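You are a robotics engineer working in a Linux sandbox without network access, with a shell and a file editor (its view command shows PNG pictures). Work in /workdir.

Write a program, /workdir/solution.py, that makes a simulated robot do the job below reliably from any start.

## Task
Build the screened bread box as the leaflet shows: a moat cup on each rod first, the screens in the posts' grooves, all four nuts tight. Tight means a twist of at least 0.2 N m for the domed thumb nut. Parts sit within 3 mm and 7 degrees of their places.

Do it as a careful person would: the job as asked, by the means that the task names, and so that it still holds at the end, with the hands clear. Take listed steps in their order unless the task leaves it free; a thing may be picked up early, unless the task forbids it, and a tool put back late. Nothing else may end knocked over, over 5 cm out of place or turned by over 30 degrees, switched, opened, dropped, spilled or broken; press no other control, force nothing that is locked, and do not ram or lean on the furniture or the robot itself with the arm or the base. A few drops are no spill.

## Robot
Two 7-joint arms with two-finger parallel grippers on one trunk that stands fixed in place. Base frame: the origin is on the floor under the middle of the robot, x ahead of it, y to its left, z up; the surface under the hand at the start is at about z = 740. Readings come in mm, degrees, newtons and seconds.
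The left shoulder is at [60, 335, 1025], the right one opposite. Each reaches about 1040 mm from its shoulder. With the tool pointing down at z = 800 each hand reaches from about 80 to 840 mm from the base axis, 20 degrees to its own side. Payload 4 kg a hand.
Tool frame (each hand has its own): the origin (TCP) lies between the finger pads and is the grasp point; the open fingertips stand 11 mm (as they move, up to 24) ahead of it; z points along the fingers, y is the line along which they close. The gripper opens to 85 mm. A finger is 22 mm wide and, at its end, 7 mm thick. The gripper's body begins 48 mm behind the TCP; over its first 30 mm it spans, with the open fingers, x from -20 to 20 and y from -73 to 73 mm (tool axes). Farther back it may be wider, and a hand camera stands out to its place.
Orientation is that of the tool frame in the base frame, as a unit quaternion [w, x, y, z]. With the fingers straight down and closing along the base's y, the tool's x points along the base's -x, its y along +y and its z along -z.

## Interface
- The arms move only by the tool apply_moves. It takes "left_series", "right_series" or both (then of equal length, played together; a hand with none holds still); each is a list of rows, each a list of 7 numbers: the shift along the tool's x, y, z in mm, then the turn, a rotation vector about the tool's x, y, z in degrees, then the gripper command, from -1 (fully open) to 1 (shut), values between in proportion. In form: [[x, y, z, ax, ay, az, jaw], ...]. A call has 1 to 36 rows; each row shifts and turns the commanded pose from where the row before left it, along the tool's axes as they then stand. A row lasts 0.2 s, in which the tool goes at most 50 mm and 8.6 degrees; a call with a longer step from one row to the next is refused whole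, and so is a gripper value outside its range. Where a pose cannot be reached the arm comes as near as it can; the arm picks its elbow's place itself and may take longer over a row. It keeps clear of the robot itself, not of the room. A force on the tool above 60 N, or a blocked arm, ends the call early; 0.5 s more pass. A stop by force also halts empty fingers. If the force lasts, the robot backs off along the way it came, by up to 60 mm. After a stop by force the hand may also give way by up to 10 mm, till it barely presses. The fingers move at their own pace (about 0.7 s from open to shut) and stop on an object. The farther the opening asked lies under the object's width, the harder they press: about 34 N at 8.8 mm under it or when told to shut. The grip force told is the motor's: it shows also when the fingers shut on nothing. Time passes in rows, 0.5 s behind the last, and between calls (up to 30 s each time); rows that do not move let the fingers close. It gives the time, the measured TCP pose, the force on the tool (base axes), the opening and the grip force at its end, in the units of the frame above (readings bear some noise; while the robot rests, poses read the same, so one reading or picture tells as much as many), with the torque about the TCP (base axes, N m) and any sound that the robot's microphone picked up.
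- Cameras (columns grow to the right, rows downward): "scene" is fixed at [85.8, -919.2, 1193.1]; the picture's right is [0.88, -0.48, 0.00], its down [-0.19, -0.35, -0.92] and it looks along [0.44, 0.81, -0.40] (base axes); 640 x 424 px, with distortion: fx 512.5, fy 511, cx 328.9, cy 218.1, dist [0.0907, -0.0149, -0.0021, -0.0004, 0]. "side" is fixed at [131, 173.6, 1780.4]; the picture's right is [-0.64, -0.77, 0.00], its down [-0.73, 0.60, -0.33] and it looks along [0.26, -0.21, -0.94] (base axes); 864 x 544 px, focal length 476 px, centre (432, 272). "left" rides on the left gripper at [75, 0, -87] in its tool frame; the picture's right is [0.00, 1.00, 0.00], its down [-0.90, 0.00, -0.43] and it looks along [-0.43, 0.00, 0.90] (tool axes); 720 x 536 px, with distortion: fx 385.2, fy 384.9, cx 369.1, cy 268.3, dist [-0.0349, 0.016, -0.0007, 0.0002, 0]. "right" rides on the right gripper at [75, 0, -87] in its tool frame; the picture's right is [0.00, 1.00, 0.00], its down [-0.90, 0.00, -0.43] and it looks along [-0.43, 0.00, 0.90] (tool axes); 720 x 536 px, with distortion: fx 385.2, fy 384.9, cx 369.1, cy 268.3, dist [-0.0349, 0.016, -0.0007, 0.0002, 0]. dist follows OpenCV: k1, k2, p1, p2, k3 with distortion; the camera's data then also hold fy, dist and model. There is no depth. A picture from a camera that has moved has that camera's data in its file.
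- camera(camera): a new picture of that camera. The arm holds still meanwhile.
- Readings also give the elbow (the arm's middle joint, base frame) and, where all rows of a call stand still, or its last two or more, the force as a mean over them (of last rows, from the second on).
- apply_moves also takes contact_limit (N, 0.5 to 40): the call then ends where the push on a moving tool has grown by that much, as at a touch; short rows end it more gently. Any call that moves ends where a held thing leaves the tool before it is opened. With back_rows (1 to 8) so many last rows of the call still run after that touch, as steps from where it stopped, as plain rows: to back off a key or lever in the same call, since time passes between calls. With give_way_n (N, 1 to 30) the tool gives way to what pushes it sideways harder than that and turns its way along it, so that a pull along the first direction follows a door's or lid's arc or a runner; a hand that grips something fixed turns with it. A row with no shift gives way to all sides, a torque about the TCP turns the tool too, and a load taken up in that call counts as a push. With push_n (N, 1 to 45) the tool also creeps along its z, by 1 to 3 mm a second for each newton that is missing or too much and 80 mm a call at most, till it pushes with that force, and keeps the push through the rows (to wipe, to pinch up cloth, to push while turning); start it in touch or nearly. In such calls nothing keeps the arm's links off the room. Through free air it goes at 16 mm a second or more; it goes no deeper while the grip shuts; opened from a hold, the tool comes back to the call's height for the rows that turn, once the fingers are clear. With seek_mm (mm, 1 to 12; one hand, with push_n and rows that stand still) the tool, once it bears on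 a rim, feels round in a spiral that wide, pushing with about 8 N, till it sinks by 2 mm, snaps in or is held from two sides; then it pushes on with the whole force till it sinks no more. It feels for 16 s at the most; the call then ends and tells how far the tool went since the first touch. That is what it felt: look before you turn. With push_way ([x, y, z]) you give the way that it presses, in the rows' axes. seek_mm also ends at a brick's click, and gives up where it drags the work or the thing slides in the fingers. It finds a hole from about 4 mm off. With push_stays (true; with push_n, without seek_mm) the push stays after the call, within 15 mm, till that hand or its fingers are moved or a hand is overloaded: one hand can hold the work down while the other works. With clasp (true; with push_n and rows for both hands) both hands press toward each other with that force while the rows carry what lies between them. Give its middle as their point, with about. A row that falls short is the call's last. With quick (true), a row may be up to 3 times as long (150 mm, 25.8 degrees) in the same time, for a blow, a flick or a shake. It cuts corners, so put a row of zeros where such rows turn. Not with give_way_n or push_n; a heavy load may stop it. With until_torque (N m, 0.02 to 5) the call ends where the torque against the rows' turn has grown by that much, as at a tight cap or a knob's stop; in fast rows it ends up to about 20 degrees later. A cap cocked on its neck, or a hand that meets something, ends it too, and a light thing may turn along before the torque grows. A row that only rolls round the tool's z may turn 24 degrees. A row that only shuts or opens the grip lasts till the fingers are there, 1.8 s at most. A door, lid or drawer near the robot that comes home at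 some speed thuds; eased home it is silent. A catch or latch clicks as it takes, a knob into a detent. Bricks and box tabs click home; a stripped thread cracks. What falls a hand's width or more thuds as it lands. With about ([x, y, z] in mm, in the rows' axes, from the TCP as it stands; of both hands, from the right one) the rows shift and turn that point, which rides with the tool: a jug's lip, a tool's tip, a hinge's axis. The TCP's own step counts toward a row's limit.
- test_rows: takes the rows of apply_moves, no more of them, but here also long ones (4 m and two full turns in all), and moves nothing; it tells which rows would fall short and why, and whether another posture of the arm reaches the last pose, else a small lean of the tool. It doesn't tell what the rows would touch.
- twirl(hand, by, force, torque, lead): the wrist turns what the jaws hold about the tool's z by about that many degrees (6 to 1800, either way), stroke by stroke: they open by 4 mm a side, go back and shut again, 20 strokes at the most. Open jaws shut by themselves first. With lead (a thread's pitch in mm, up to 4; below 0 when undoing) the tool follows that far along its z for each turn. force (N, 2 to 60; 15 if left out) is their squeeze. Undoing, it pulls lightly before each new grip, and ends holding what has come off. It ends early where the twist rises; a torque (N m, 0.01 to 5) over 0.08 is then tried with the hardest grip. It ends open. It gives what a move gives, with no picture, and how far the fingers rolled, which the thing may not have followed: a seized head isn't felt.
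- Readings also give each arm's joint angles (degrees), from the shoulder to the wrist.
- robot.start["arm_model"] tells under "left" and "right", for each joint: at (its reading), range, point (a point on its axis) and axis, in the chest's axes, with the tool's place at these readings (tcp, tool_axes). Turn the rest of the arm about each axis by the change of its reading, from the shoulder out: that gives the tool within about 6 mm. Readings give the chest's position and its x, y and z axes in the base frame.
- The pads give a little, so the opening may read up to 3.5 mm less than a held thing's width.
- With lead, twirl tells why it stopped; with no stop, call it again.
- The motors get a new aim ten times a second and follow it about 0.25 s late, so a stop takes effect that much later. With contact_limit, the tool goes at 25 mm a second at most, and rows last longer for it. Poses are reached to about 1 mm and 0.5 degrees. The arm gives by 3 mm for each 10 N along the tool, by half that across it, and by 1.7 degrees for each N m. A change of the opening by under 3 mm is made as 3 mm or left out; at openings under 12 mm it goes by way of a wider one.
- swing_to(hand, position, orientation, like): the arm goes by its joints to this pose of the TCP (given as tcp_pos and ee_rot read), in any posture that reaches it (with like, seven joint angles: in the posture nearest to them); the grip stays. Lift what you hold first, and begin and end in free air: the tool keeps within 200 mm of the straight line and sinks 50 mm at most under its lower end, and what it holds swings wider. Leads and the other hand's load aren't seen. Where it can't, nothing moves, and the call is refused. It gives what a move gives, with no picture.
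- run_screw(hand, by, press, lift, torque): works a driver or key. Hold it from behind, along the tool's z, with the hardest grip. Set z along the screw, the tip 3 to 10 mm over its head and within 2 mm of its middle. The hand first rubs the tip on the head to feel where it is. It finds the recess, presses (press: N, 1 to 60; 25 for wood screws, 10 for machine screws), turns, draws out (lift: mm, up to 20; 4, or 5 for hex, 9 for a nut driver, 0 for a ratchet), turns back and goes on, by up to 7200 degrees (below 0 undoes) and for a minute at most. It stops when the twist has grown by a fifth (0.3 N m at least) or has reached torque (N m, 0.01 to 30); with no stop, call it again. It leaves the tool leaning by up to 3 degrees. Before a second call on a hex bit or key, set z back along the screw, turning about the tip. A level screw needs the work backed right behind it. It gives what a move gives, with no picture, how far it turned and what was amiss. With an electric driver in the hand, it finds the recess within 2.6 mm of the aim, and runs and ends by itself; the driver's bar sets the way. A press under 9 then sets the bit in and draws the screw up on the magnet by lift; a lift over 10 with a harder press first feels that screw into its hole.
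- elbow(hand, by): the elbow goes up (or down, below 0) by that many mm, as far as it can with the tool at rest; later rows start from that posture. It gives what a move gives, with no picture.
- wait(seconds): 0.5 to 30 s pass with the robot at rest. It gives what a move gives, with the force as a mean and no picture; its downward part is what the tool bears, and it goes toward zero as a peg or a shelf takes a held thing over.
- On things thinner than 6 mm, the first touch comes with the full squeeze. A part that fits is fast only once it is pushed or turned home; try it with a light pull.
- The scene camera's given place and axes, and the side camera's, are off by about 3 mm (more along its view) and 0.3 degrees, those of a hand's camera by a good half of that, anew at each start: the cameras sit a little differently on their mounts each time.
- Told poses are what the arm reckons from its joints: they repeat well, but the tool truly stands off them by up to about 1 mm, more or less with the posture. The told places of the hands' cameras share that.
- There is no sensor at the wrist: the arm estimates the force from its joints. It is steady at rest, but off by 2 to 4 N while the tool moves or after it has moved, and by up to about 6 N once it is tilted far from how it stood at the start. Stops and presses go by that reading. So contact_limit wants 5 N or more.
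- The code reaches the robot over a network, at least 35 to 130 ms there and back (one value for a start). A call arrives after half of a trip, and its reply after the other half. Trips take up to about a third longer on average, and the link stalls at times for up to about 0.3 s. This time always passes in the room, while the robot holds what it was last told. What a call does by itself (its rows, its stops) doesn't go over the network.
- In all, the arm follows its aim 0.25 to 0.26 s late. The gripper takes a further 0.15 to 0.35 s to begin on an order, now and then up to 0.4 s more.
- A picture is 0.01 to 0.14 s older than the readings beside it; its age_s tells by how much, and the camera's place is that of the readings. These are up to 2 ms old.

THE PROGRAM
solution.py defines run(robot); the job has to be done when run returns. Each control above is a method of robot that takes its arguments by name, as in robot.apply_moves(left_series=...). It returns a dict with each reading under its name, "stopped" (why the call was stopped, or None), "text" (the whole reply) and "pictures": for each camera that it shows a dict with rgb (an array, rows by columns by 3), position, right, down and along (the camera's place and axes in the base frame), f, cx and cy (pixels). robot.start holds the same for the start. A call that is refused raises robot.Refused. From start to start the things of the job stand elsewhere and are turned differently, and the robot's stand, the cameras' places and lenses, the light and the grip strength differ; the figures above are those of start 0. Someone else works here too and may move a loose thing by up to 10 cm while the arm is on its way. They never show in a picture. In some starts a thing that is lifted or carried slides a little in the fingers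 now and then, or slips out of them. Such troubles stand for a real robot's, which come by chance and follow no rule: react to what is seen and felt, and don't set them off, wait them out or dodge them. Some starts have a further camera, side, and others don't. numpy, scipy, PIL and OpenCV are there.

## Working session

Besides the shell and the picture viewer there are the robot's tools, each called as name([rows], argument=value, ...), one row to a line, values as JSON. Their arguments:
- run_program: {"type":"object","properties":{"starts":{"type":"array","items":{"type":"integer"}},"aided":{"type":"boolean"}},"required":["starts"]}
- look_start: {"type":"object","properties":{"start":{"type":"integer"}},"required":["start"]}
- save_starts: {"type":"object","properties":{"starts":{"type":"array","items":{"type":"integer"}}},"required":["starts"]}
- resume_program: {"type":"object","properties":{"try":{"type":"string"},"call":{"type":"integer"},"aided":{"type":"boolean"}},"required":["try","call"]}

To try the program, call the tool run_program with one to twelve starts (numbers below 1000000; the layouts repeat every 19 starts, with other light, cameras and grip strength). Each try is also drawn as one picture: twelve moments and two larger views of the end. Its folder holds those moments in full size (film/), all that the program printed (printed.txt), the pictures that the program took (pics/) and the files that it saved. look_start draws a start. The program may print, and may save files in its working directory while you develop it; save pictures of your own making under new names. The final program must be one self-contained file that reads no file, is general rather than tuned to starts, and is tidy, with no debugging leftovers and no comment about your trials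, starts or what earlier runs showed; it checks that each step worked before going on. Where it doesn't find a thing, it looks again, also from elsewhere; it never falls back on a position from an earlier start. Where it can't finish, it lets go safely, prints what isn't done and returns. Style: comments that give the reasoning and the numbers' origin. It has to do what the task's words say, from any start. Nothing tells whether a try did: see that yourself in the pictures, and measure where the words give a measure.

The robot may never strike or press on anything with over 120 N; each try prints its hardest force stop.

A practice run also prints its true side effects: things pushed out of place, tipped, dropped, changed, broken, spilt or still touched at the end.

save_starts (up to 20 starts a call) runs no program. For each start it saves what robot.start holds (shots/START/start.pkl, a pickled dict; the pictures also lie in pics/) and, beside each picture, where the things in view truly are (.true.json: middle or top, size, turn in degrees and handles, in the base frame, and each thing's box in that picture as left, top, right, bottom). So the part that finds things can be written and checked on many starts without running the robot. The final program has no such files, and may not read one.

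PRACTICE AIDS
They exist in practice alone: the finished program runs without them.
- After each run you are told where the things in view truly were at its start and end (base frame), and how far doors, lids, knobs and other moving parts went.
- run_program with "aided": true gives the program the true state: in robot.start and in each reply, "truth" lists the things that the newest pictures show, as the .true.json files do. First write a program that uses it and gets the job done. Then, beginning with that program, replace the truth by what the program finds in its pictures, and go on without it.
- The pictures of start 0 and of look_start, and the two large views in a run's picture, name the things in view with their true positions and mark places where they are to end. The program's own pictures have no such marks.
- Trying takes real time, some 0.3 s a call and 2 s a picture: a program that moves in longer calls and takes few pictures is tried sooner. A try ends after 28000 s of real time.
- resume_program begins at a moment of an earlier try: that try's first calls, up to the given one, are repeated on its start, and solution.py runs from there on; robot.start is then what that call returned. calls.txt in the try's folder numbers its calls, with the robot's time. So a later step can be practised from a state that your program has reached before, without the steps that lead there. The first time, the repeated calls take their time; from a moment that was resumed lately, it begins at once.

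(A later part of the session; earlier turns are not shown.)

```bash
cd /workdir; cat src/g_job.py
```

```text
# ------------------------------------------------------------------ the job

TABLE_BOX = box((190, 1000), (-1400, 700), (TABLE - 40, TABLE - 3))
# Camera places (x, y, z) and the tool's bearing and lean for a look over the left half of the
# table; those for the right half are their mirror images. Later looks are from a little aside.
SURVEY = [(340, 330, 1150, 0, -18), (360, 60, 1150, 0, -18), (450, 20, 1120, 80, 0),
          (560, 60, 1160, 170, -25), (560, 330, 1160, 180, -25), (500, 400, 1120, 260, 0)]
SURVEY_SHIFTS = (0, 0), (30, 60), (-20, -30)
WORK_AREA = (500, 0), (280, 600)         # its middle, and how far it reaches from there
LEVELS = {PLINTH: [PLINTH_TOP], FLOOR: [8], ROOF: [8, 14]}   # the heights of their flat tops
HOVER = 5                                # a part is lined up this far over where it may catch


def offset(thing, target):
    """The farthest that any of a thing's edges lies off its place, sideways."""
    points = thing.shape.edges[:, 0]
    return np.linalg.norm((moved(thing.pose, points) - moved(target, points))[:, :2], axis=1).max()


class Scene:
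    """What is known of the things on the table, and the looking and getting about that it takes."""

    def __init__(self, robot):
        state = dict(robot.start)
        self.arms = left, right = [Arm(robot, name, state) for name in ('left', 'right')]
        left.other, right.other = right, left
        self.fixtures, self.plinth, self.things = {'table': [TABLE_BOX], 'robot': [TRUNK, NECK]}, None, []
        self.spots = None                # where there is table to set a part down on
        self.survey_shifts = itertools.cycle(SURVEY_SHIFTS)

    def built(self):
        return [self.plinth] + [thing for thing in self.things if thing.carrier is self.plinth]

    def loose(self, shape=None):
        return [thing for thing in self.things
                if thing.carrier is None and thing is not self.plinth and shape in (None, thing.shape)]

    def obstacles(self, *without):
        return np.concatenate([*self.fixtures.values(), solid(thing for thing in self.things if thing not in without)])

    # -------------------------------------------------------------- getting about

    def swing_room(self, arm, joints):
        return swing_room(arm, arm.joints, joints, np.concatenate([self.obstacles(), arm.other.boxes()]))

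    def park(self, arm):
        if abs(arm.joints - HOME).max() < 8:
            return
        for _ in range(3):
            if self.swing_room(arm, HOME) > SWING_GAP:
                break
            arm.move(shift(-15, 20 * arm.side, 40) @ arm.aim)
        arm.swing(HOME)

    def park_both(self):
        for arm in sorted(self.arms, key=lambda arm: -self.swing_room(arm, HOME)):
            self.park(arm)

    def travel(self, arm, joints):
        """Takes one arm to a posture, and the other one out of its way."""
        if self.swing_room(arm.other, HOME) < SWING_GAP:
            self.park(arm)
        self.park(arm.other)
        if self.swing_room(arm, joints) < SWING_GAP:
            self.park(arm)
        arm.swing(joints)

    def draw_in(self):
        """Lifts both hands over whatever may be on the table, before any of it has been seen."""
        for arm in self.arms:
            x, y, z = arm.aim[:3, 3]
            drawn = shift(min(480 - x, 0), arm.side * max(200 - arm.side * y, 0), max(1080 - z, 0))
            arm.move(raised(arm.aim, 1030), drawn @ arm.aim)

    # -------------------------------------------------------------- looking

    def look_around(self):
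        shots, (dx, dy) = [], next(self.survey_shifts)
        for arm in self.arms:
            tools = [shift(x + dx, arm.side * (y + dy), z) @ downward(arm.side * yaw, lean) @ shift(*-CAMERA[:3, 3])
                     for x, y, z, yaw, lean in SURVEY]
            joints, _ = posture_for(arm, tools, self.obstacles())
            if joints is None:
                raise Trouble(f'the {arm.name} arm finds no way to look over the table')
            self.travel(arm, joints)
            for tool in tools:
                arm.move(tool)
                shots.append(arm.look())
        return shots

    def find_plinth(self, shots):
        """Once a board hides the plinth from above, that board shows where it has got to."""
        boards = [thing for thing in self.things if thing.carrier and thing.shape in (FLOOR, ROOF)]
        shape, foot = (boards[-1].shape, boards[-1].pose[2, 3]) if boards else (PLINTH, TABLE)
        found = find(shape, foot, shots, [], *WORK_AREA)
        if not found:
            raise Trouble('the plinth is not to be seen')
        # It looks the same from both sides. Its front is the side toward the robot, or the right.
        pose, before = found[0].pose, yaw_of(self.plinth.pose) if self.plinth else -135
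        self.plinth = self.plinth or found[0]
        self.plinth.link = Link(upright((*pose[:2, 3], TABLE), before + wrap(yaw_of(pose) - before, 180)),
                                sliding(PLINTH, 5, 2))

    def note_fixtures(self, shots):
        """The stands, the risers under the boards and the rack of the screens, as first seen."""
        self.fixtures.setdefault('stands', stands(shots, self.plinth))
        for board in self.loose(FLOOR) + self.loose(ROOF):
            self.fixtures.setdefault(board.shape.name, placed(at_height(board.pose, TABLE), [box(66, 60, (0, 20))]))
        screens = self.loose(LONG_SCREEN) + self.loose(SHORT_SCREEN)
        if len(screens) == 4:
            x, y, _ = np.mean([screen.pose[:3, 3] for screen in screens], 0)
            rack = upright((x, y, TABLE), yaw_of(screens[0].pose))
            self.fixtures.setdefault('rack', placed(rack, [box(57, 71, (0, 45))]))

    def find_parts(self, step, foot, shots, middle, reach):
        shapes = [POST, FALLEN_POST] if step is POSTS else [step.shape]
        for shape in shapes:
            missing = len(step.seats) - sum(thing.shape in shapes for thing in self.things)
            # The rack and the risers have bars of the same wood as a post.
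            bars = [self.fixtures.get(name, ()) for name in ('rack', FLOOR.name, ROOF.name) if shape is FALLEN_POST]
            self.things += find(shape, foot, shots, self.things, middle, reach, missing, filter(len, bars))

    def survey(self):
        """Finds the plinth and the parts that are not fitted. Returns whether all were found."""
        shots = self.look_around()
        self.find_plinth(shots)
        self.things = self.built()
        # The big things come first: they tell how the cameras sit, and they hide small ones.
        for step in BOARDS:
            self.find_parts(step, step.foot, shots, *WORK_AREA)
        fit(self.things, shots, blurs=(4, 2.5, 1.5, 1))
        for step in *SCREENS, POSTS, CUPS, NUTS:
            self.find_parts(step, step.foot, shots, *WORK_AREA)
        # A small part that is not on the table may have dropped onto the plinth or a board.
        for support, step in itertools.product(list(self.things), (POSTS, CUPS, NUTS)):
            for level in LEVELS.get(support.shape, ()):
                self.find_parts(step, support.pose[2, 3] + level, shots, support.pose[:2, 3], 120)
        fit(self.things, shots, blurs=(1.5, 1))
        for thing in self.loose():
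            tell_apart(thing, shots, self.things)
        for thing in [self.plinth] + self.loose():
            settle(thing, 0.5)
        for arm in self.arms:        # a dozen pictures have told six times better how the camera sits
            arm.mount = Link(arm.mount.pose, MOUNT_SPREAD / 6)
        self.note_fixtures(shots)
        self.spots = table_spots(shots, self.plinth)
        note('survey', self, shots)
        return len(self.things) == 1 + sum(len(step.seats) for step in LEAFLET)

    def check_loose(self, part, arm):
        """Measures a part on the table from close by; it and its neighbours have to be where they were."""
        shots = [arm.look()]
        if part.shape is POST:
            tell_apart(part, shots, self.things)
        else:
            search(part.link, [part], shots, self.things, sliding(part.shape, 2, 10 if part.shape is NUT else 3))
        settle(part, 2)
        seen = fit(self.things, shots)
        note('close', self, shots, part, near=[(s.thing.shape.name[:4], s.count, round(agreement([s]), 2)) for s in seen])
        if evidence(seen, part) < 0:
            raise Trouble(f'the {part.shape.name} is not where it was')
        for each in seen:        # right before the lens, even half a mm would spoil the match
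            if each.count > 80 and each.pixels_per_mm < 4 and agreement([each]) < each.thing.shape.chance / 2:
                raise Trouble(f'a {each.thing.shape.name} is no longer where it was')

    def measure(self, part, eyes, with_box=True, earlier=()):
        """Measures a held or fitted part against what is built so far, with the cameras of the
        arms in eyes and any earlier shots. Returns whether it was seen."""
        if part.carrier in self.arms and part.carrier.width < 2:
            raise Trouble(f'the {part.shape.name} has slipped out of the fingers')
        shots, built = [*earlier, *(arm.look() for arm in eyes)], self.built() if with_box else []
        if with_box:         # the plinth is loose, and any touch may have nudged it
            relocate(self.plinth.link, built, shots, self.things, sliding(PLINTH, 2.5, 1.2))
            for shot in shots:
                search(shot.links[0], built, [shot], self.things, TOOL_SPREAD)
            settle(self.plinth, 1.5)
        # A long part may have slid far down in the fingers, which its long edges do not show.
        sinks = np.arange(8, part.shape.height / 3, 8) if part.carrier in self.arms else []
        relocate(part.link, [part], shots, self.things, part.link.spread,
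                 [part.link.expected @ shift(z=-sink) for sink in sinks])
        if part.shape is POST and part.carrier is self.plinth:
            tell_apart(part, shots, self.things)
            part.link.expected = part.link.pose
        seen = fit(list(dict.fromkeys([part, *built])), shots, self.things, (2, 1.2, 0.8))
        settle(self.plinth, 0.5)
        note('measure', self, shots, part, match=[(s.count, round(agreement([s]), 2)) for s in seen if s.thing is part],
             built=[round(agreement([s for s in seen if s.thing is not part and s.shot is shot]), 2) for shot in shots])
        if with_box and evidence([each for each in seen if each.thing is not part]) < 0:
            raise Trouble('the plinth is not where it was')
        return evidence(seen, part) > 0


class Insertion:
    """Gets the part that a hand holds over the plinth down onto its seat, and lets it go."""

    def __init__(self, job, step, leg):
        self.job, self.step, self.arm, self.grip, self.part = job, step, leg.arm, leg.grip, leg.origin.part
        self.seat, self.eyes = step.seats[leg.goal.seat] @ leg.goal.spin, [leg.arm]

    def target(self, height):
        """Where the part belongs while it is height over its seat."""
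        pose = self.job.plinth.pose @ self.seat
        if self.step in SCREENS:
            # Posts have play on their rods, so the grooves are taken as they were measured.
            grooves = [moved(post.pose, np.array(groove)) for post in self.job.seated[POSTS].values()
                       for groove in ((8, 0, 105), (0, 8, 105))]
            a, b = (min(grooves, key=lambda groove: np.linalg.norm(groove - moved(pose, np.array([end, 0, 105]))))
                    for end in np.array([-1, 1]) * self.part.shape.patch[1])
            pose = frame((a + b) / 2 - 105 * Z, b - a, Z)
        if self.part.shape.round:
            pose = frame(pose[:3, 3], self.part.pose[:3, 0], Z)
        return shift(z=height) @ pose

    @property
    def height(self):
        return self.part.pose[2, 3] - self.target(0)[2, 3]

    def aim_at(self, height, change=np.eye(4)):
        return self.arm.aim_for(self.target(height) @ change @ inv(self.part.link.pose))

    def measure(self):
        if not self.job.measure(self.part, self.eyes):
            raise Trouble(f'the {self.part.shape.name} is not to be seen in the hand')

    def watch(self, tried):
        """Brings the free hand's camera to where it sees the part go in, and not along a line of
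        sight that was tried before."""
        job, arm, part, seat = self.job, self.arm, self.part, self.target(0)
        poses = along([arm.aim] + [pose for pose, _ in placing(self.grip, seat, self.step.short)], 40, 20)
        trace, _ = arm.chain.follow(arm.joints[None], poses)
        obstacles = np.concatenate([job.obstacles(), *placed(poses, hand_boxes(40)), *arm.chain.links(trace[:, 0])])
        hover, edges = self.target(self.step.entry + HOVER), part.shape.edges[::7, 0]
        screening = np.concatenate([solid(job.built()[1:]), arm.boxes(), placed(seat @ self.grip.hold, hand_boxes(20))])
        points = np.concatenate([moved(hover, edges), moved(seat, edges)])
        if self.step in BOARDS:              # a board hides the plinth from above
            points = np.concatenate([moved(hover @ shift(z=part.shape.height), edges),
                                     moved(job.plinth.pose, PLINTH.edges[::9, 0])])
            screening = np.concatenate([screening, placed(hover, part.shape.boxes)])
        # The working hand's camera tells little along its own sight, and it sees a screen edge on.
        blind = [seat[:3, 0]] * 2 if self.step in SCREENS else [unit((part.pose - arm.aim @ CAMERA)[:3, 3])]
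        job.park(arm.other)
        joints = viewpoint(arm.other, points, np.array(blind + tried), self.step.elevations, screening, obstacles)
        self.eyes = [arm]
        if joints is None:
            note('no viewpoint')
        if joints is not None:
            arm.other.swing(joints)
            self.eyes.append(arm.other)
            tried.append(unit(points.mean(0) - (arm.other.aim @ CAMERA)[:3, 3]))

    def line_up(self):
        arm, height = self.arm, self.step.entry + HOVER
        for _ in range(3):
            goal = self.aim_at(height)
            arm.go(raised(arm.aim, goal[2, 3] + 3), shift(z=3) @ goal, goal, mm=5, degrees=2, contact_limit=15)
            self.measure()
            note('line', miss=difference(self.part.pose, self.target(height)).round(2), offset=round(offset(self.part, self.target(height)), 2))
            if offset(self.part, self.target(height)) < 1.1:
                break

    def wiggle(self):
        """Rubs a big part round on whatever has caught it, by about the play that it has to find.
        The robot's own seeking pushes so hard that the part would tip in the fingers."""
        middle, start = self.part.pose, self.arm.aim
        poses = [middle @ upright(min(0.5 + k / 18, 1.4) * turn(Z, 50 * k)[:3, 0], 0.45 * np.sin(k / 2.5))
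                 @ inv(middle) @ start for k in range(30)]
        self.arm.move(*poses, start)

    def enter(self):
        """Feels the part onto its rods or into its grooves, and returns whether it went. A rod is
< truncated lines 273-372 >
...p.hold)
        self.leg, part.carrier, part.link = leg, leg.arm, Link(inv(leg.grip.hold), spread)

    def take(self, leg, step=None):
        """Returns whether the part is in the hand; it is not if the close look upsets the plan."""
        self.leg, arm, grip, part = leg, leg.arm, leg.grip, leg.origin.part
        note('way', what=part.shape.name, arm=arm.name, at=part.pose[:3, 3].round(), seat=leg.goal.seat, to=leg.goal.pose[:3, 3].round(), worth=round(leg.worth))
        self.travel(arm, leg.joints)
        pose, opening = taking(grip, leg.origin.pose)[1]
        arm.go(pose, opening=opening)
        if part.carrier is None:
            self.check_loose(part, arm)
        elif not self.measure(part, [arm]):
            self.things.remove(part)
            raise Trouble(f'the {part.shape.name} is not on the plinth')
        origin = leg.origin._replace(pose=part.pose @ leg.origin.spin)
        route = taking(grip, origin.pose)
        if part.carrier and self.confirm(step, part) or room(route, self.obstacles(part)) < 1 \
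                or abs(wrap(yaw_of(origin.pose) - yaw_of(leg.origin.pose))) > 25:
            arm.go(raised(arm.aim, HIGH))
            return False
        route = [(arm.aim_for(pose), opening) for pose, opening in route[1:]]
        shut = [opening for _, opening in route].index(SHUT)
        arm.follow(route[:shut], 10)
        self.grasp(leg)
        self.hold(leg._replace(origin=origin if part.carrier is None else origin._replace(route=None)))
        arm.follow(route[shut + 1:-1], 10)
        arm.go(shift(z=min(45, route[-1][0][2, 3] - arm.aim[2, 3])) @ arm.aim, mm=12)
        arm.go(route[-1][0], mm=25)
        return True

    def carry(self, leg):
        """Carries a part toward its goal, the higher the lower it is seen to hang in the fingers."""
        arm, part = leg.arm, leg.origin.part
        if not self.measure(part, [arm], with_box=False):
            raise Trouble(f'the {part.shape.name} is not to be seen in the hand')
        sunk = shift(z=max((arm.link.pose @ part.link.expected - part.pose)[2, 3], 0))
        note('sunk', mm=round(sunk[2, 3], 1))
        end = leg.goal.route(leg.grip, leg.goal.pose)[0][0]
        arm.go(*carrying(sunk @ arm.aim, sunk @ end, leg.long_way), mm=30)

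    def take_over(self, leg):
        arm, giver, part = leg.arm, leg.arm.other, leg.origin.part
        note('way', what='over', arm=arm.name, worth=round(leg.worth))
        arm.swing(leg.joints)
        arm.grip(36)
        if not self.measure(part, self.arms, with_box=False):
            raise Trouble(f'the {part.shape.name} is not to be seen in the hand')
        arm.follow([(arm.aim_for(pose), opening) for pose, opening in receiving(leg.grip, part.pose @ leg.origin.spin)], 8)
        self.grasp(leg)
        giver.grip(36)
        self.hold(leg)
        giver.follow([(giver.aim @ shift(z=-60), 36)], 10)
        self.park(giver)

    def put_down(self, leg, rest):
        """Lowers a part till it meets the table, lets go, and looks whether it rests as meant."""
        arm, part = leg.arm, leg.origin.part
        if not self.measure(part, [arm], with_box=False):
            raise Trouble(f'the {part.shape.name} is not to be seen in the hand')
        slipped = leg.goal.pose @ inv(part.link.pose) @ inv(leg.goal.pose @ leg.grip.hold)
        route = [(slipped @ pose, opening) for pose, opening in leaving(leg.grip, leg.goal.pose)]
        arm.go(shift(z=35) @ route[0][0], mm=20)
        for _ in range(2):               # the reading of the force is rough enough to stop a free move
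            if arm.aim[2, 3] > route[0][0][2, 3] + 1.5:
                arm.move(shift(z=-1.5) @ route[0][0], mm=2.5, contact_limit=6)
        if arm.aim[2, 3] > route[0][0][2, 3] + 7:
            raise Trouble(f'the {part.shape.name} meets something over the table')
        arm.grip(route[0][1])
        part.shape = POST if rest is STOOD_UP else part.shape
        part.carrier, part.link = None, Link(leg.goal.pose @ inv(rest), sliding(part.shape, 2, 5))
        arm.follow(route[1:-1], 12)
        self.check_loose(part, arm)
        arm.go(raised(arm.aim, HIGH))

    def put_back(self, leg):
        """Takes a part that is still in the hand back the way it came, and lets go of it there.
        Where there is no such way, it is lowered onto what is under it."""
        arm, route = leg.arm, taking(leg.grip, leg.origin.pose)
        if leg.origin.route is not taking:
            arm.move(at_height(arm.aim, HIGH - 100), mm=4, contact_limit=5)
            return
        arm.move(raised(arm.aim, route[-1][0][2, 3]), mm=6, contact_limit=20)
        self.park(arm.other)
        back = carrying(route[-1][0], leg.goal.route(leg.grip, leg.goal.pose)[0][0], leg.long_way)
        arm.go(*back[nearest(back, arm.aim)::-1], mm=30)
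        for pose, opening in route[-2::-1]:
            arm.move(pose, opening=opening, mm=6, degrees=2, contact_limit=6)

    def free_hands(self):
        """Gets both hands empty, out of the work and parked, however things stand."""
        leg, self.leg = self.leg, None
        for part in [thing for thing in self.things if thing.carrier in self.arms]:
            self.things.remove(part)
            self.lost_at = part.pose[:3, 3]
            if leg.arm.holds(leg.grip.width):
                self.put_back(leg)
        for arm in self.arms:
            if arm.aim[2, 3] < HIGH - 1 or arm.opening == SHUT:
                arm.grip(min(arm.width + 12, FULL_OPENING))
                arm.move(arm.aim @ shift(z=-45), mm=8, contact_limit=15)
                arm.move(raised(arm.aim, HIGH + 20), mm=15)
        self.park_both()

    # -------------------------------------------------------------- the steps

    def confirm(self, step, part):
        """Notes a part as seated if it was measured within the task's 3 mm and 7 degrees of a
        free seat. A nut is only stuck on its rod so far."""
        for number, seat in enumerate(step.seats):
            pose = inv(seat) @ part.link.pose
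            turned = 0 if part.shape.round else abs(wrap(yaw_of(pose), part.shape.period))
            miss = pose[:3, 3] - Z * step.short * (step is NUTS)
            if number not in self.seated[step] and np.linalg.norm(miss) < 3 and np.hypot(turned, tilt_of(pose)) < 7:
                note('seated', miss=miss.round(1), turned=round(turned, 1), tilt=round(tilt_of(pose), 1))
                self.seated[step][number] = part
                part.link = Link(part.link.pose, spread_of(0.7, 1))
                return True
        return False

    def origins(self, parts, obstacles):
        """Of a fallen post, the end nearer to where it slipped out is taken to be its foot."""
        ends = [End(taking, part.pose @ spin, obstacles(part), spin, part) for part in parts for spin in part.shape.spins]
        return [end._replace(cost=10 * (end.part.shape is FALLEN_POST and (self.lost_at - end.pose[:3, 3]) @ end.pose[:3, 0] < 0))
                for end in ends]

    def way_to_seat(self, step, parts, obstacles):
        around = obstacles(*parts) if len(parts) == 1 else obstacles()
        goals = [End(functools.partial(placing, short=step.short), self.plinth.pose @ seat @ spin, around, spin, seat=number)
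                 for number, seat in enumerate(step.seats) if number not in self.seated[step] for spin in step.shape.spins]
        return plan_way(self.arms, step, self.origins(parts, obstacles), goals, self.doubts)

    def way_aside(self, parts, obstacles):
        """A leg that takes one of the parts to an open spot, and how it will rest there, or None."""
        around, spots = obstacles(), [shift(*spot) for spot in self.spots]
        costs = abs(self.spots[:, 1]) / 100 - clearance(placed(spots, [box(15, 15, (0, 100))]), around[1:], 100) / 10
        chosen = []
        for k in np.argsort(costs):      # the six most open ones that are well apart
            if len(chosen) < 6 and all(np.linalg.norm(self.spots[k] - self.spots[other]) > 70 for other in chosen):
                chosen.append(k)
        for grips, rest in SET_ASIDE.get(parts[0].shape, []):
            goals = [End(placing, spots[k] @ turn(Z, yaw) @ rest, around, cost=costs[k] - costs.min())
                     for k in chosen for yaw in range(0, 360, 45)]
            goals = [goal for goal in goals if clearance(placed([goal.pose], parts[0].shape.boxes), around[1:])[0] > 10]
            leg = plan_leg(self.arms, grips, self.origins(parts, obstacles), goals, self.doubts)
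            if leg:
                return leg, rest
        return None

    def set_aside(self, parts):
        """Returns whether there was a way to set one of the parts aside."""
        way = self.way_aside(parts, self.obstacles)
        if way and self.take(way[0]):
            self.carry(way[0])
            self.put_down(*way)
        return way is not None

    def clear_nuts(self):
        """Fetches the nuts that the finished box would put out of reach."""
        gone = [thing for thing in self.loose() if thing.shape is not NUT]
        walls = placed(self.plinth.pose, [box(105, 85, (FLOOR_SEAT, NUT_SEAT))])
        for nut in self.loose(NUT):
            if not self.way_to_seat(NUTS, [nut], lambda *parts: np.concatenate([self.obstacles(*gone, *parts), walls])):
                self.set_aside([nut])

    def make_way(self, step, parts):
        """Sets aside one of some parts that no hand can bring to its seat, or else a neighbour
        that is in the way."""
        if self.set_aside(parts):
            return
        near = [thing for thing in self.loose() if thing not in parts and thing.shape in SET_ASIDE]
        near.sort(key=lambda thing: np.linalg.norm(thing.pose[:3, 3] - parts[0].pose[:3, 3]) - thing.shape.height)

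        def cleared(*without):
            return self.obstacles(*without, *near[:3])

        helps = self.way_aside(parts, cleared) or parts[0].shape is step.shape and self.way_to_seat(step, parts, cleared)
        if not (helps and any(self.set_aside([thing]) for thing in near[:3])):
            raise Trouble(f'there is no way for a {parts[0].shape.name} to its seat')

    def fit_part(self, step):
        """A part that is on the plinth but not known to sit right comes first, a fallen one last."""
        doubtful = [part for part in self.built() if part.shape is step.shape and part not in self.seated[step].values()]
        parts = doubtful or self.loose(step.shape) or step is POSTS and self.loose(FALLEN_POST)
        if not parts:
            raise Trouble(f'no {step.shape.name} is to be seen')
        legs = parts[0].shape is step.shape and self.way_to_seat(step, parts, self.obstacles)
        if not legs:
            self.make_way(step, parts)
        elif self.take(legs[0], step):
            self.carry(legs[0])
            for leg in legs[1:]:
                self.take_over(leg)
                self.carry(leg)
            Insertion(self, step, legs[-1]).run()

    def screw_down(self, arm, poses):
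        """Turns the nut between the fingers stroke by stroke, with the hardest grip. The arm's
        reading of the twist is off by up to 0.25 N m now and then, so one stop says little and
        it takes four in a row. Weak fingers slip on a tight nut without any stop."""
        turns = stops = 0
        while stops < 4 and turns < NUTS.short / PITCH + 3:
            arm.grip(SHUT)
            if not arm.holds(NUTS.grips[0].width):
                raise Trouble(f'the fingers shut to {arm.width} mm on the nut')
            stopped = arm.move(*poses[1:], until_torque=1.5 * TIGHT)
            stops, reached = (stops + 1) * bool(stopped), nearest(poses, arm.aim)
            turns += reached * STROKE_ROW / 360
            arm.grip(36)
            note('stroke', turns=round(turns, 1), stops=stops, w=arm.width)
            arm.go(*poses[reached::-1])

    def tighten(self, number):
        nut, seat = self.seated[NUTS][number], NUTS.seats[number]
        arm, joints, grip, spin, sweep = plan_strokes(self.arms, nut, self.obstacles(nut), self.doubts)
        note('way', what='strokes', arm=arm.name, seat=number, grip=NUTS.grips.index(grip), sweep=sweep)

        def stroke():
            return [arm.aim_for(pose) for pose in stroking(upright(nut.pose[:3, 3], yaw_of(nut.pose)) @ spin, grip, sweep)]

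        self.travel(arm, joints)
        arm.go(shift(z=45) @ stroke()[0], opening=38)
        if not self.measure(nut, [arm]):
            raise Trouble('a nut is not to be seen on its rod')
        poses = stroke()
        arm.follow([(poses[0], 38)], 10)
        # From now on the nut is looked for at any turn, and at any height on its thread.
        nut.link = Link(shift(z=1.5) @ seat, spread_of((0.5, 0.5, 2.5), (0.5, 0.5, 10)))
        self.screw_down(arm, poses)
        # The views from the two ends of a stroke together tell its height.
        arm.go(*poses[1:])
        first = arm.look()
        arm.go(*poses[-2::-1])
        seen = self.measure(nut, [arm], earlier=[first])
        arm.go(raised(arm.aim, HIGH))
        gap = (nut.link.pose - seat)[2, 3]
        note('nut', gap=round(gap, 2), seen=seen)
        if not seen or gap > 2.5:
            raise Trouble('a nut is not down on the roof')
        nut.link = Link(nut.link.pose, spread_of(0.7, 1))
        self.tight.add(number)

    def build(self):
        """Goes on from wherever the work stands."""
        for step in LEAFLET:
            if step is FLOORS and not self.seated[FLOORS]:
                self.clear_nuts()
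            # Besides one round for each part there are some for a new plan or for setting one aside.
            for _ in range(4 * len(step.seats)):
                if len(self.seated[step]) < len(step.seats):
                    self.fit_part(step)
            if len(self.seated[step]) < len(step.seats):
                raise Trouble(f'the {step.shape.name} step makes no headway')
        for number in 0, 2, 1, 3:        # crosswise, which keeps the roof level
            if number not in self.tight:
                self.tighten(number)

    def undone(self):
        missing = {step.shape.name: len(step.seats) - len(self.seated[step]) for step in LEAFLET}
        return [f'{count} x {name} to fit' for name, count in missing.items() if count] \
            + [f'{4 - len(self.tight)} x nut to tighten'] * (len(self.tight) < 4)


def run(robot):
    job = Job(robot)
    job.draw_in()
    for round_left in range(14, -1, -1):
        try:
            job.free_hands()
            if not (job.undone() and round_left):
                break
            if not job.survey():
                job.survey()
            job.build()
        except (Trouble, robot.Refused) as trouble:
            print(f'Trouble: {trouble}.')
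            note('trouble', what=str(trouble)[:100])
            if job.leg:
                job.doubts[job.leg.arm, job.leg.grip] += 1
    print('Not done: ' + ', '.join(job.undone()) if job.undone() else 'The bread box is built.')
```

```bash
cd /workdir; cat src/e_steps.py
```

```text
# ------------------------------------------------------------------ the leaflet's steps

OVER_RODS = TABLE + ROD_TIP + 32     # parts are carried this high, so that they may slide in the fingers
HIGH = TABLE + ROD_TIP + 55          # from this TCP height on, the fingers pass well over the rods


class Grip:
    """A way to hold a part. take and leave are lists of (tool pose in the part's frame, opening):
    take leads from the pose for the close look to the shut fingers, and leave frees them from
    the part on its seat. The part is carried in the pose hold, and it is width thick there."""

    def __init__(self, hold, width, take, leave, cost=0.0):
        self.hold, self.width, self.take, self.leave, self.cost = hold, width, take, leave, cost


def pinch(hold, width, opening, rise, cost=0.0, up_later=Z):
    """A grip from above: straight down onto the part, and straight up off it."""
    return Grip(hold, width, [(shift(z=rise) @ hold, opening), (hold, opening), (hold, SHUT)],
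                [(hold, opening), (shift(*rise * up_later) @ hold, opening)], cost)


def at_edge(edge, side, skew, height, tilt, gap, depth):
    """A tool pose for a board's edge, with one finger over it and one under it. The lower pad
    passes the edge at height, slopes down by tilt and reaches depth beyond the edge, at an angle
    of skew. edge is a frame on the lower edge whose x points into the board."""
    pad = edge @ shift(z=height) @ turn(Y, tilt) @ turn(Z, skew)
    return pad @ frame((depth - abs(skew) / 8 - fingertip(gap), 0, gap / 2), side * Y, X)


def board_grips(shape, thickness, leave):
    """A board lies on a riser only 22 mm high, and the hand is 146 mm across its fingers. So the
    hand comes in sloping by 30 degrees, and levels out as it raises the edge and shuts.
    The rows are height, tilt, opening and depth. Grips off the middle are for more reach."""
    take = [(60, 30, 36, -25), (-2, 30, 36, -15), (-2, 30, 36, 20), (12, 25, thickness + 19, 26),
            (24, 19, thickness + 13, 26), (35, 12, thickness + 7, 26), (35, 12, SHUT, 26), (70, 0, SHUT, 26)]
    grips = []
    for bearing, side, (aside, skew) in itertools.product(range(0, shape.period, 90), (1, -1),
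                                                          ((0, 0), (33, 0), (-33, 0), (30, -15), (-30, 15))):
        at = functools.partial(at_edge, turn(Z, bearing) @ shift(-(85 if bearing % 180 else 105), aside), side, skew)
        routes = [[(at(height, tilt * (1 + abs(skew) / 200), max(opening, thickness), depth), opening)
                   for height, tilt, opening, depth in rows] for rows in (take, leave)]
        grips.append(Grip(at(0, 0, thickness, 22), thickness, *routes, abs(aside) / 4))
    return grips


class Step:
    """Parts of one shape: the height they wait at, their seats on the plinth, the height over
    the table where they meet the rods or grooves, how far short of the seat they are let go,
    and from how steeply above the free hand may watch that."""

    def __init__(self, shape, foot, seats, grips, entry=ROD_TIP, short=0.0, elevations=(25, 40, 55)):
        self.shape, self.foot, self.seats, self.grips = shape, TABLE + foot, seats, grips
        self.entry, self.short, self.elevations = entry - seats[0][2, 3], short, elevations


def on_rods(height, yaws=(0, 0, 0, 0)):
    return [upright((*rod, height), yaw) for rod, yaw in zip(RODS, yaws)]


# The stack over the table: plinth 16, cup 32, floor 8, post 105, roof 8.
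CUP_SEAT, FLOOR_SEAT, POST_SEAT, ROOF_SEAT, NUT_SEAT = np.cumsum([PLINTH_TOP, 32, 8, 105, 8])

# A rod comes up through the cup by 133 mm, so the hand leans out of its way and takes the hub
# with the corner of its fingertips.
CUPS = Step(CUP, 0, on_rods(CUP_SEAT), [pinch(shift(z=19) @ downward(0, 39) @ shift(-11, 0, -24), 16, 30, 45)])
# Level, the hand would reach the table before the floor board its seat: it slopes and opens, and
# the board sinks down the rods on the lower finger.
FLOOR_GRIPS = board_grips(FLOOR, 12.7, [(34, 0, 20, 22), (22, 11, 20, 22), (13, 17, 26, 22), (5, 23, 31, 22),
                                        (-4, 29, 36, 22), (-4, 29, 36, -20), (60, 29, 36, -50)])
FLOORS = Step(FLOOR, 22, [shift(z=FLOOR_SEAT)], FLOOR_GRIPS, short=38, elevations=(45, 55))
# A post is taken so deep that the tip of its rod ends 11 mm short of the gripper's body.
POSTS = Step(POST, 0, on_rods(POST_SEAT, (180, 90, 0, -90)),
             [pinch(shift(z=88) @ downward(yaw, lean), 22, 36, 64, abs(lean) / 10)
              for yaw in (0, 90, 180, 270) for lean in (0, 15, 30, -15)])
# A hand that leans steeply takes a screen higher and beyond its middle, so as to clear the next
# screen in the rack and then the nearer rod.
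SCREEN_GRIPS = [pinch(shift(beyond, 0, height) @ downward(0, lean), 6, 20, 50, abs(lean) / 6)
                for lean, beyond, height in ((0, 0, 104), (20, 0, 104), (-20, 0, 104), (-45, -15, 112.5))]
LONG_SCREENS = Step(LONG_SCREEN, 6, [shift(0, y, POST_SEAT) for y in (70, -70)], SCREEN_GRIPS, ROOF_SEAT)
SHORT_SCREENS = Step(SHORT_SCREEN, 6, [upright((x, 0, POST_SEAT), 90) for x in (90, -90)], SCREEN_GRIPS, ROOF_SEAT)
# The lower finger is in the way for the roof's last 12 mm; it slides down the rods by itself.
ROOF_GRIPS = board_grips(ROOF, 8, [(9, 0, 16, 22), (9, 0, 16, -25), (70, 0, 16, -35)])
ROOFS = Step(ROOF, 22, [shift(z=ROOF_SEAT)], ROOF_GRIPS, short=12, elevations=(45, 55))
# A nut slides onto its rod till it is 6 mm over the roof. The pads meet it 9 mm from their ends.
NUTS = Step(NUT, 0, on_rods(NUT_SEAT),
            [pinch(shift(z=11 + abs(lean) / 9) @ downward(0, lean) @ shift(z=-15), 26, 38, 50, abs(lean) / 8)
             for lean in (0, 15, -15, 30, -30)], short=6)
LEAFLET = CUPS, FLOORS, POSTS, LONG_SCREENS, SHORT_SCREENS, ROOFS, NUTS
BOARDS, SCREENS = (FLOORS, ROOFS), (LONG_SCREENS, SHORT_SCREENS)


def lying_grip(along, yaw, lean, up_later):
    """A grip on a fallen post, with the lowest corner of the fingers 3 mm over the table."""
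    hold = shift(along, 0, 3 + 11 * abs(np.sin(np.radians(lean)))) @ downward(yaw, lean) @ shift(z=-24)
    return pinch(hold, 22, 32, 55, abs(along + 30) / 10, up_later)


# For setting a part down on a free spot of the table: the grips, and how the part is to rest there.
# A fallen post is stood up by a quarter turn of the hand. Where no hand can take it so, it is
# first laid down in the open.
STOOD_UP = shift(-11, 0, 52.5) @ turn(Y, 90)
SET_ASIDE = {
    CUP: [([pinch(shift(z=19 + abs(lean) / 6) @ downward(0, lean) @ shift(z=-24), 16, 30, 45, abs(lean) / 10)
            for lean in (0, 20, -20, -35)], np.eye(4))],
    NUT: [(NUTS.grips, np.eye(4))],
    POST: [(POSTS.grips, np.eye(4))],
    FALLEN_POST: [([lying_grip(along, *way, -X) for along in (-36, -12, 12)
                    for way in ((180, -45), (180, -30), (180, -60), (0, 20), (0, 35))], STOOD_UP),
                  ([lying_grip(along, 0, lean, Z) for along in (-42, -20, 0) for lean in (0, 25, -25)], np.eye(4))]}
```

```bash
cd /workdir; sed -n 268,378p src/g_job.py
```

```text
                 @ inv(middle) @ start for k in range(30)]
        self.arm.move(*poses, start)

    def enter(self):
        """Feels the part onto its rods or into its grooves, and returns whether it went. A rod is
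        thinner for its last 12 mm, and the holes have about 0.8 mm of play where it widens."""
        arm, past = self.arm, max(self.step.entry - 18, self.step.short - 1)
        self.measure()
        for attempt in range(4):
            self.line_up()
            # A steady error in the measurement would spoil all tries alike, so later ones go round it.
            goal = shift(*0.8 * (attempt > 0) * turn(Z, 120 * attempt)[:3, 0]) @ self.aim_at(past)
            stopped = arm.move(at_height(goal, arm.aim[2, 3] - 3), goal, mm=2.5, contact_limit=6)
            if stopped:          # the reading of the force is rough enough to stop a free move
                stopped = arm.move(goal, mm=2.5, contact_limit=6)
            self.measure()
            note('down', height=round(self.height, 1), stopped=stopped and stopped[:50], force=arm.state[arm.name + '_force'])
            if self.height > past + 3:
                if self.step in BOARDS + SCREENS:
                    self.wiggle()
                    arm.move(goal, mm=2.5, contact_limit=5)
                else:
                    arm.feel()
                self.measure()
                note('down', felt=round(self.height, 1))
            if self.height < past + 3:
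                return True
        arm.go(raised(arm.aim, self.aim_at(self.step.entry + 20)[2, 3]), mm=6)
        return False

    def slide(self):
        """Lowers the part, now that rods or grooves guide it."""
        arm, short = self.arm, self.step.short
        for attempt in range(6):
            if self.height < short + 1.3:
                break
            change = np.eye(4)
            if self.step is POSTS:
                # The floor board's rim passes 0.5 mm from the post's two outer faces, so its foot
                # is swung inward by 2 mm as it goes by there; later tries vary that.
                inward = turn(Z, 45 + 30 * (0, 1, -1)[attempt % 3])[:3, 0]
                change = shift(*inward * (2 + attempt / 5)) @ turn(np.cross(inward, Z), 0.9)
            if self.height > short + 20:
                arm.move(self.aim_at(short + 15), mm=4, contact_limit=12)
            stopped = arm.move(self.aim_at(short + 8, change), self.aim_at(short - 1, change), mm=2.5, degrees=0.5, contact_limit=8 + attempt)
            self.measure()
            note('down', slid=round(self.height, 1), stopped=stopped and stopped[:50], force=arm.state[arm.name + '_force'])
        if self.height > short + 1.3:
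            raise Trouble(f'the {self.part.shape.name} catches {self.height:.0f} mm over its seat')
        if self.step is POSTS:        # back out toward the rim, which leaves the screens the most room
            arm.move(self.aim_at(0.5, shift(-0.3, -0.3)))

    def leave_to_plinth(self):
        """From now on the part counts as lying on the plinth, and is looked for at its seat."""
        pose = self.target(self.step.short * (self.step is NUTS))
        self.part.carrier, self.part.link = self.job.plinth, Link(inv(self.job.plinth.pose) @ pose, spread_of(2, 2))

    def let_go(self):
        arm, seat = self.arm, shift(z=self.step.short * (self.step is NUTS)) @ self.job.plinth.pose @ self.seat
        slipped = shift(*(arm.link.pose - seat @ self.grip.hold)[:2, 3])
        route = [(arm.aim_for(slipped @ pose), opening) for pose, opening in leaving(self.grip, seat)]
        arm.grip(route[0][1])
        self.leave_to_plinth()
        arm.follow(route[1:-1], 12)
        arm.go(route[-1][0])

    def run(self):
        tried = []
        try:
            while True:
                self.watch(tried)
                if self.enter():
                    break
                if len(tried) == 3 or len(self.eyes) == 1:
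                    raise Trouble(f'the {self.part.shape.name} does not go in')
            self.slide()
        except Trouble:
            if not self.arm.holds(self.grip.width) and self.height < self.step.entry + HOVER + 3:
                self.leave_to_plinth()       # it may well have slid down to its seat
            raise
        self.let_go()
        if not (self.job.measure(self.part, self.eyes) and self.job.confirm(self.step, self.part)):
            raise Trouble(f'the {self.part.shape.name} does not sit right')


class Job(Scene):
    def __init__(self, robot):
        super().__init__(robot)
        self.seated = {step: {} for step in LEAFLET}     # step: {number of the seat: part}
        self.tight = set()                               # numbers of seats
        self.leg = None                                  # the one under way
        self.doubts = collections.Counter()
        self.lost_at = np.zeros(3)                       # where a part last slipped out

    # -------------------------------------------------------------- handling

    def grasp(self, leg):
        leg.arm.grip(SHUT)
        if not leg.arm.holds(leg.grip.width):
            raise Trouble(f'the fingers shut to {leg.arm.width} mm on the {leg.origin.part.shape.name}')

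    def hold(self, leg):
        """From now on the part rides with the hand. The pads fix it across their faces, but it may
        slide and turn between them."""
        part, spread = leg.origin.part, spread_of((3, 0.7, 3), (1.5, 3, 1.5), leg.grip.hold)
        self.leg, part.carrier, part.link = leg, leg.arm, Link(inv(leg.grip.hold), spread)

    def take(self, leg, step=None):
        """Returns whether the part is in the hand; it is not if the close look upsets the plan."""
        self.leg, arm, grip, part = leg, leg.arm, leg.grip, leg.origin.part
        note('way', what=part.shape.name, arm=arm.name, at=part.pose[:3, 3].round(), seat=leg.goal.seat, to=leg.goal.pose[:3, 3].round(), worth=round(leg.worth))
```

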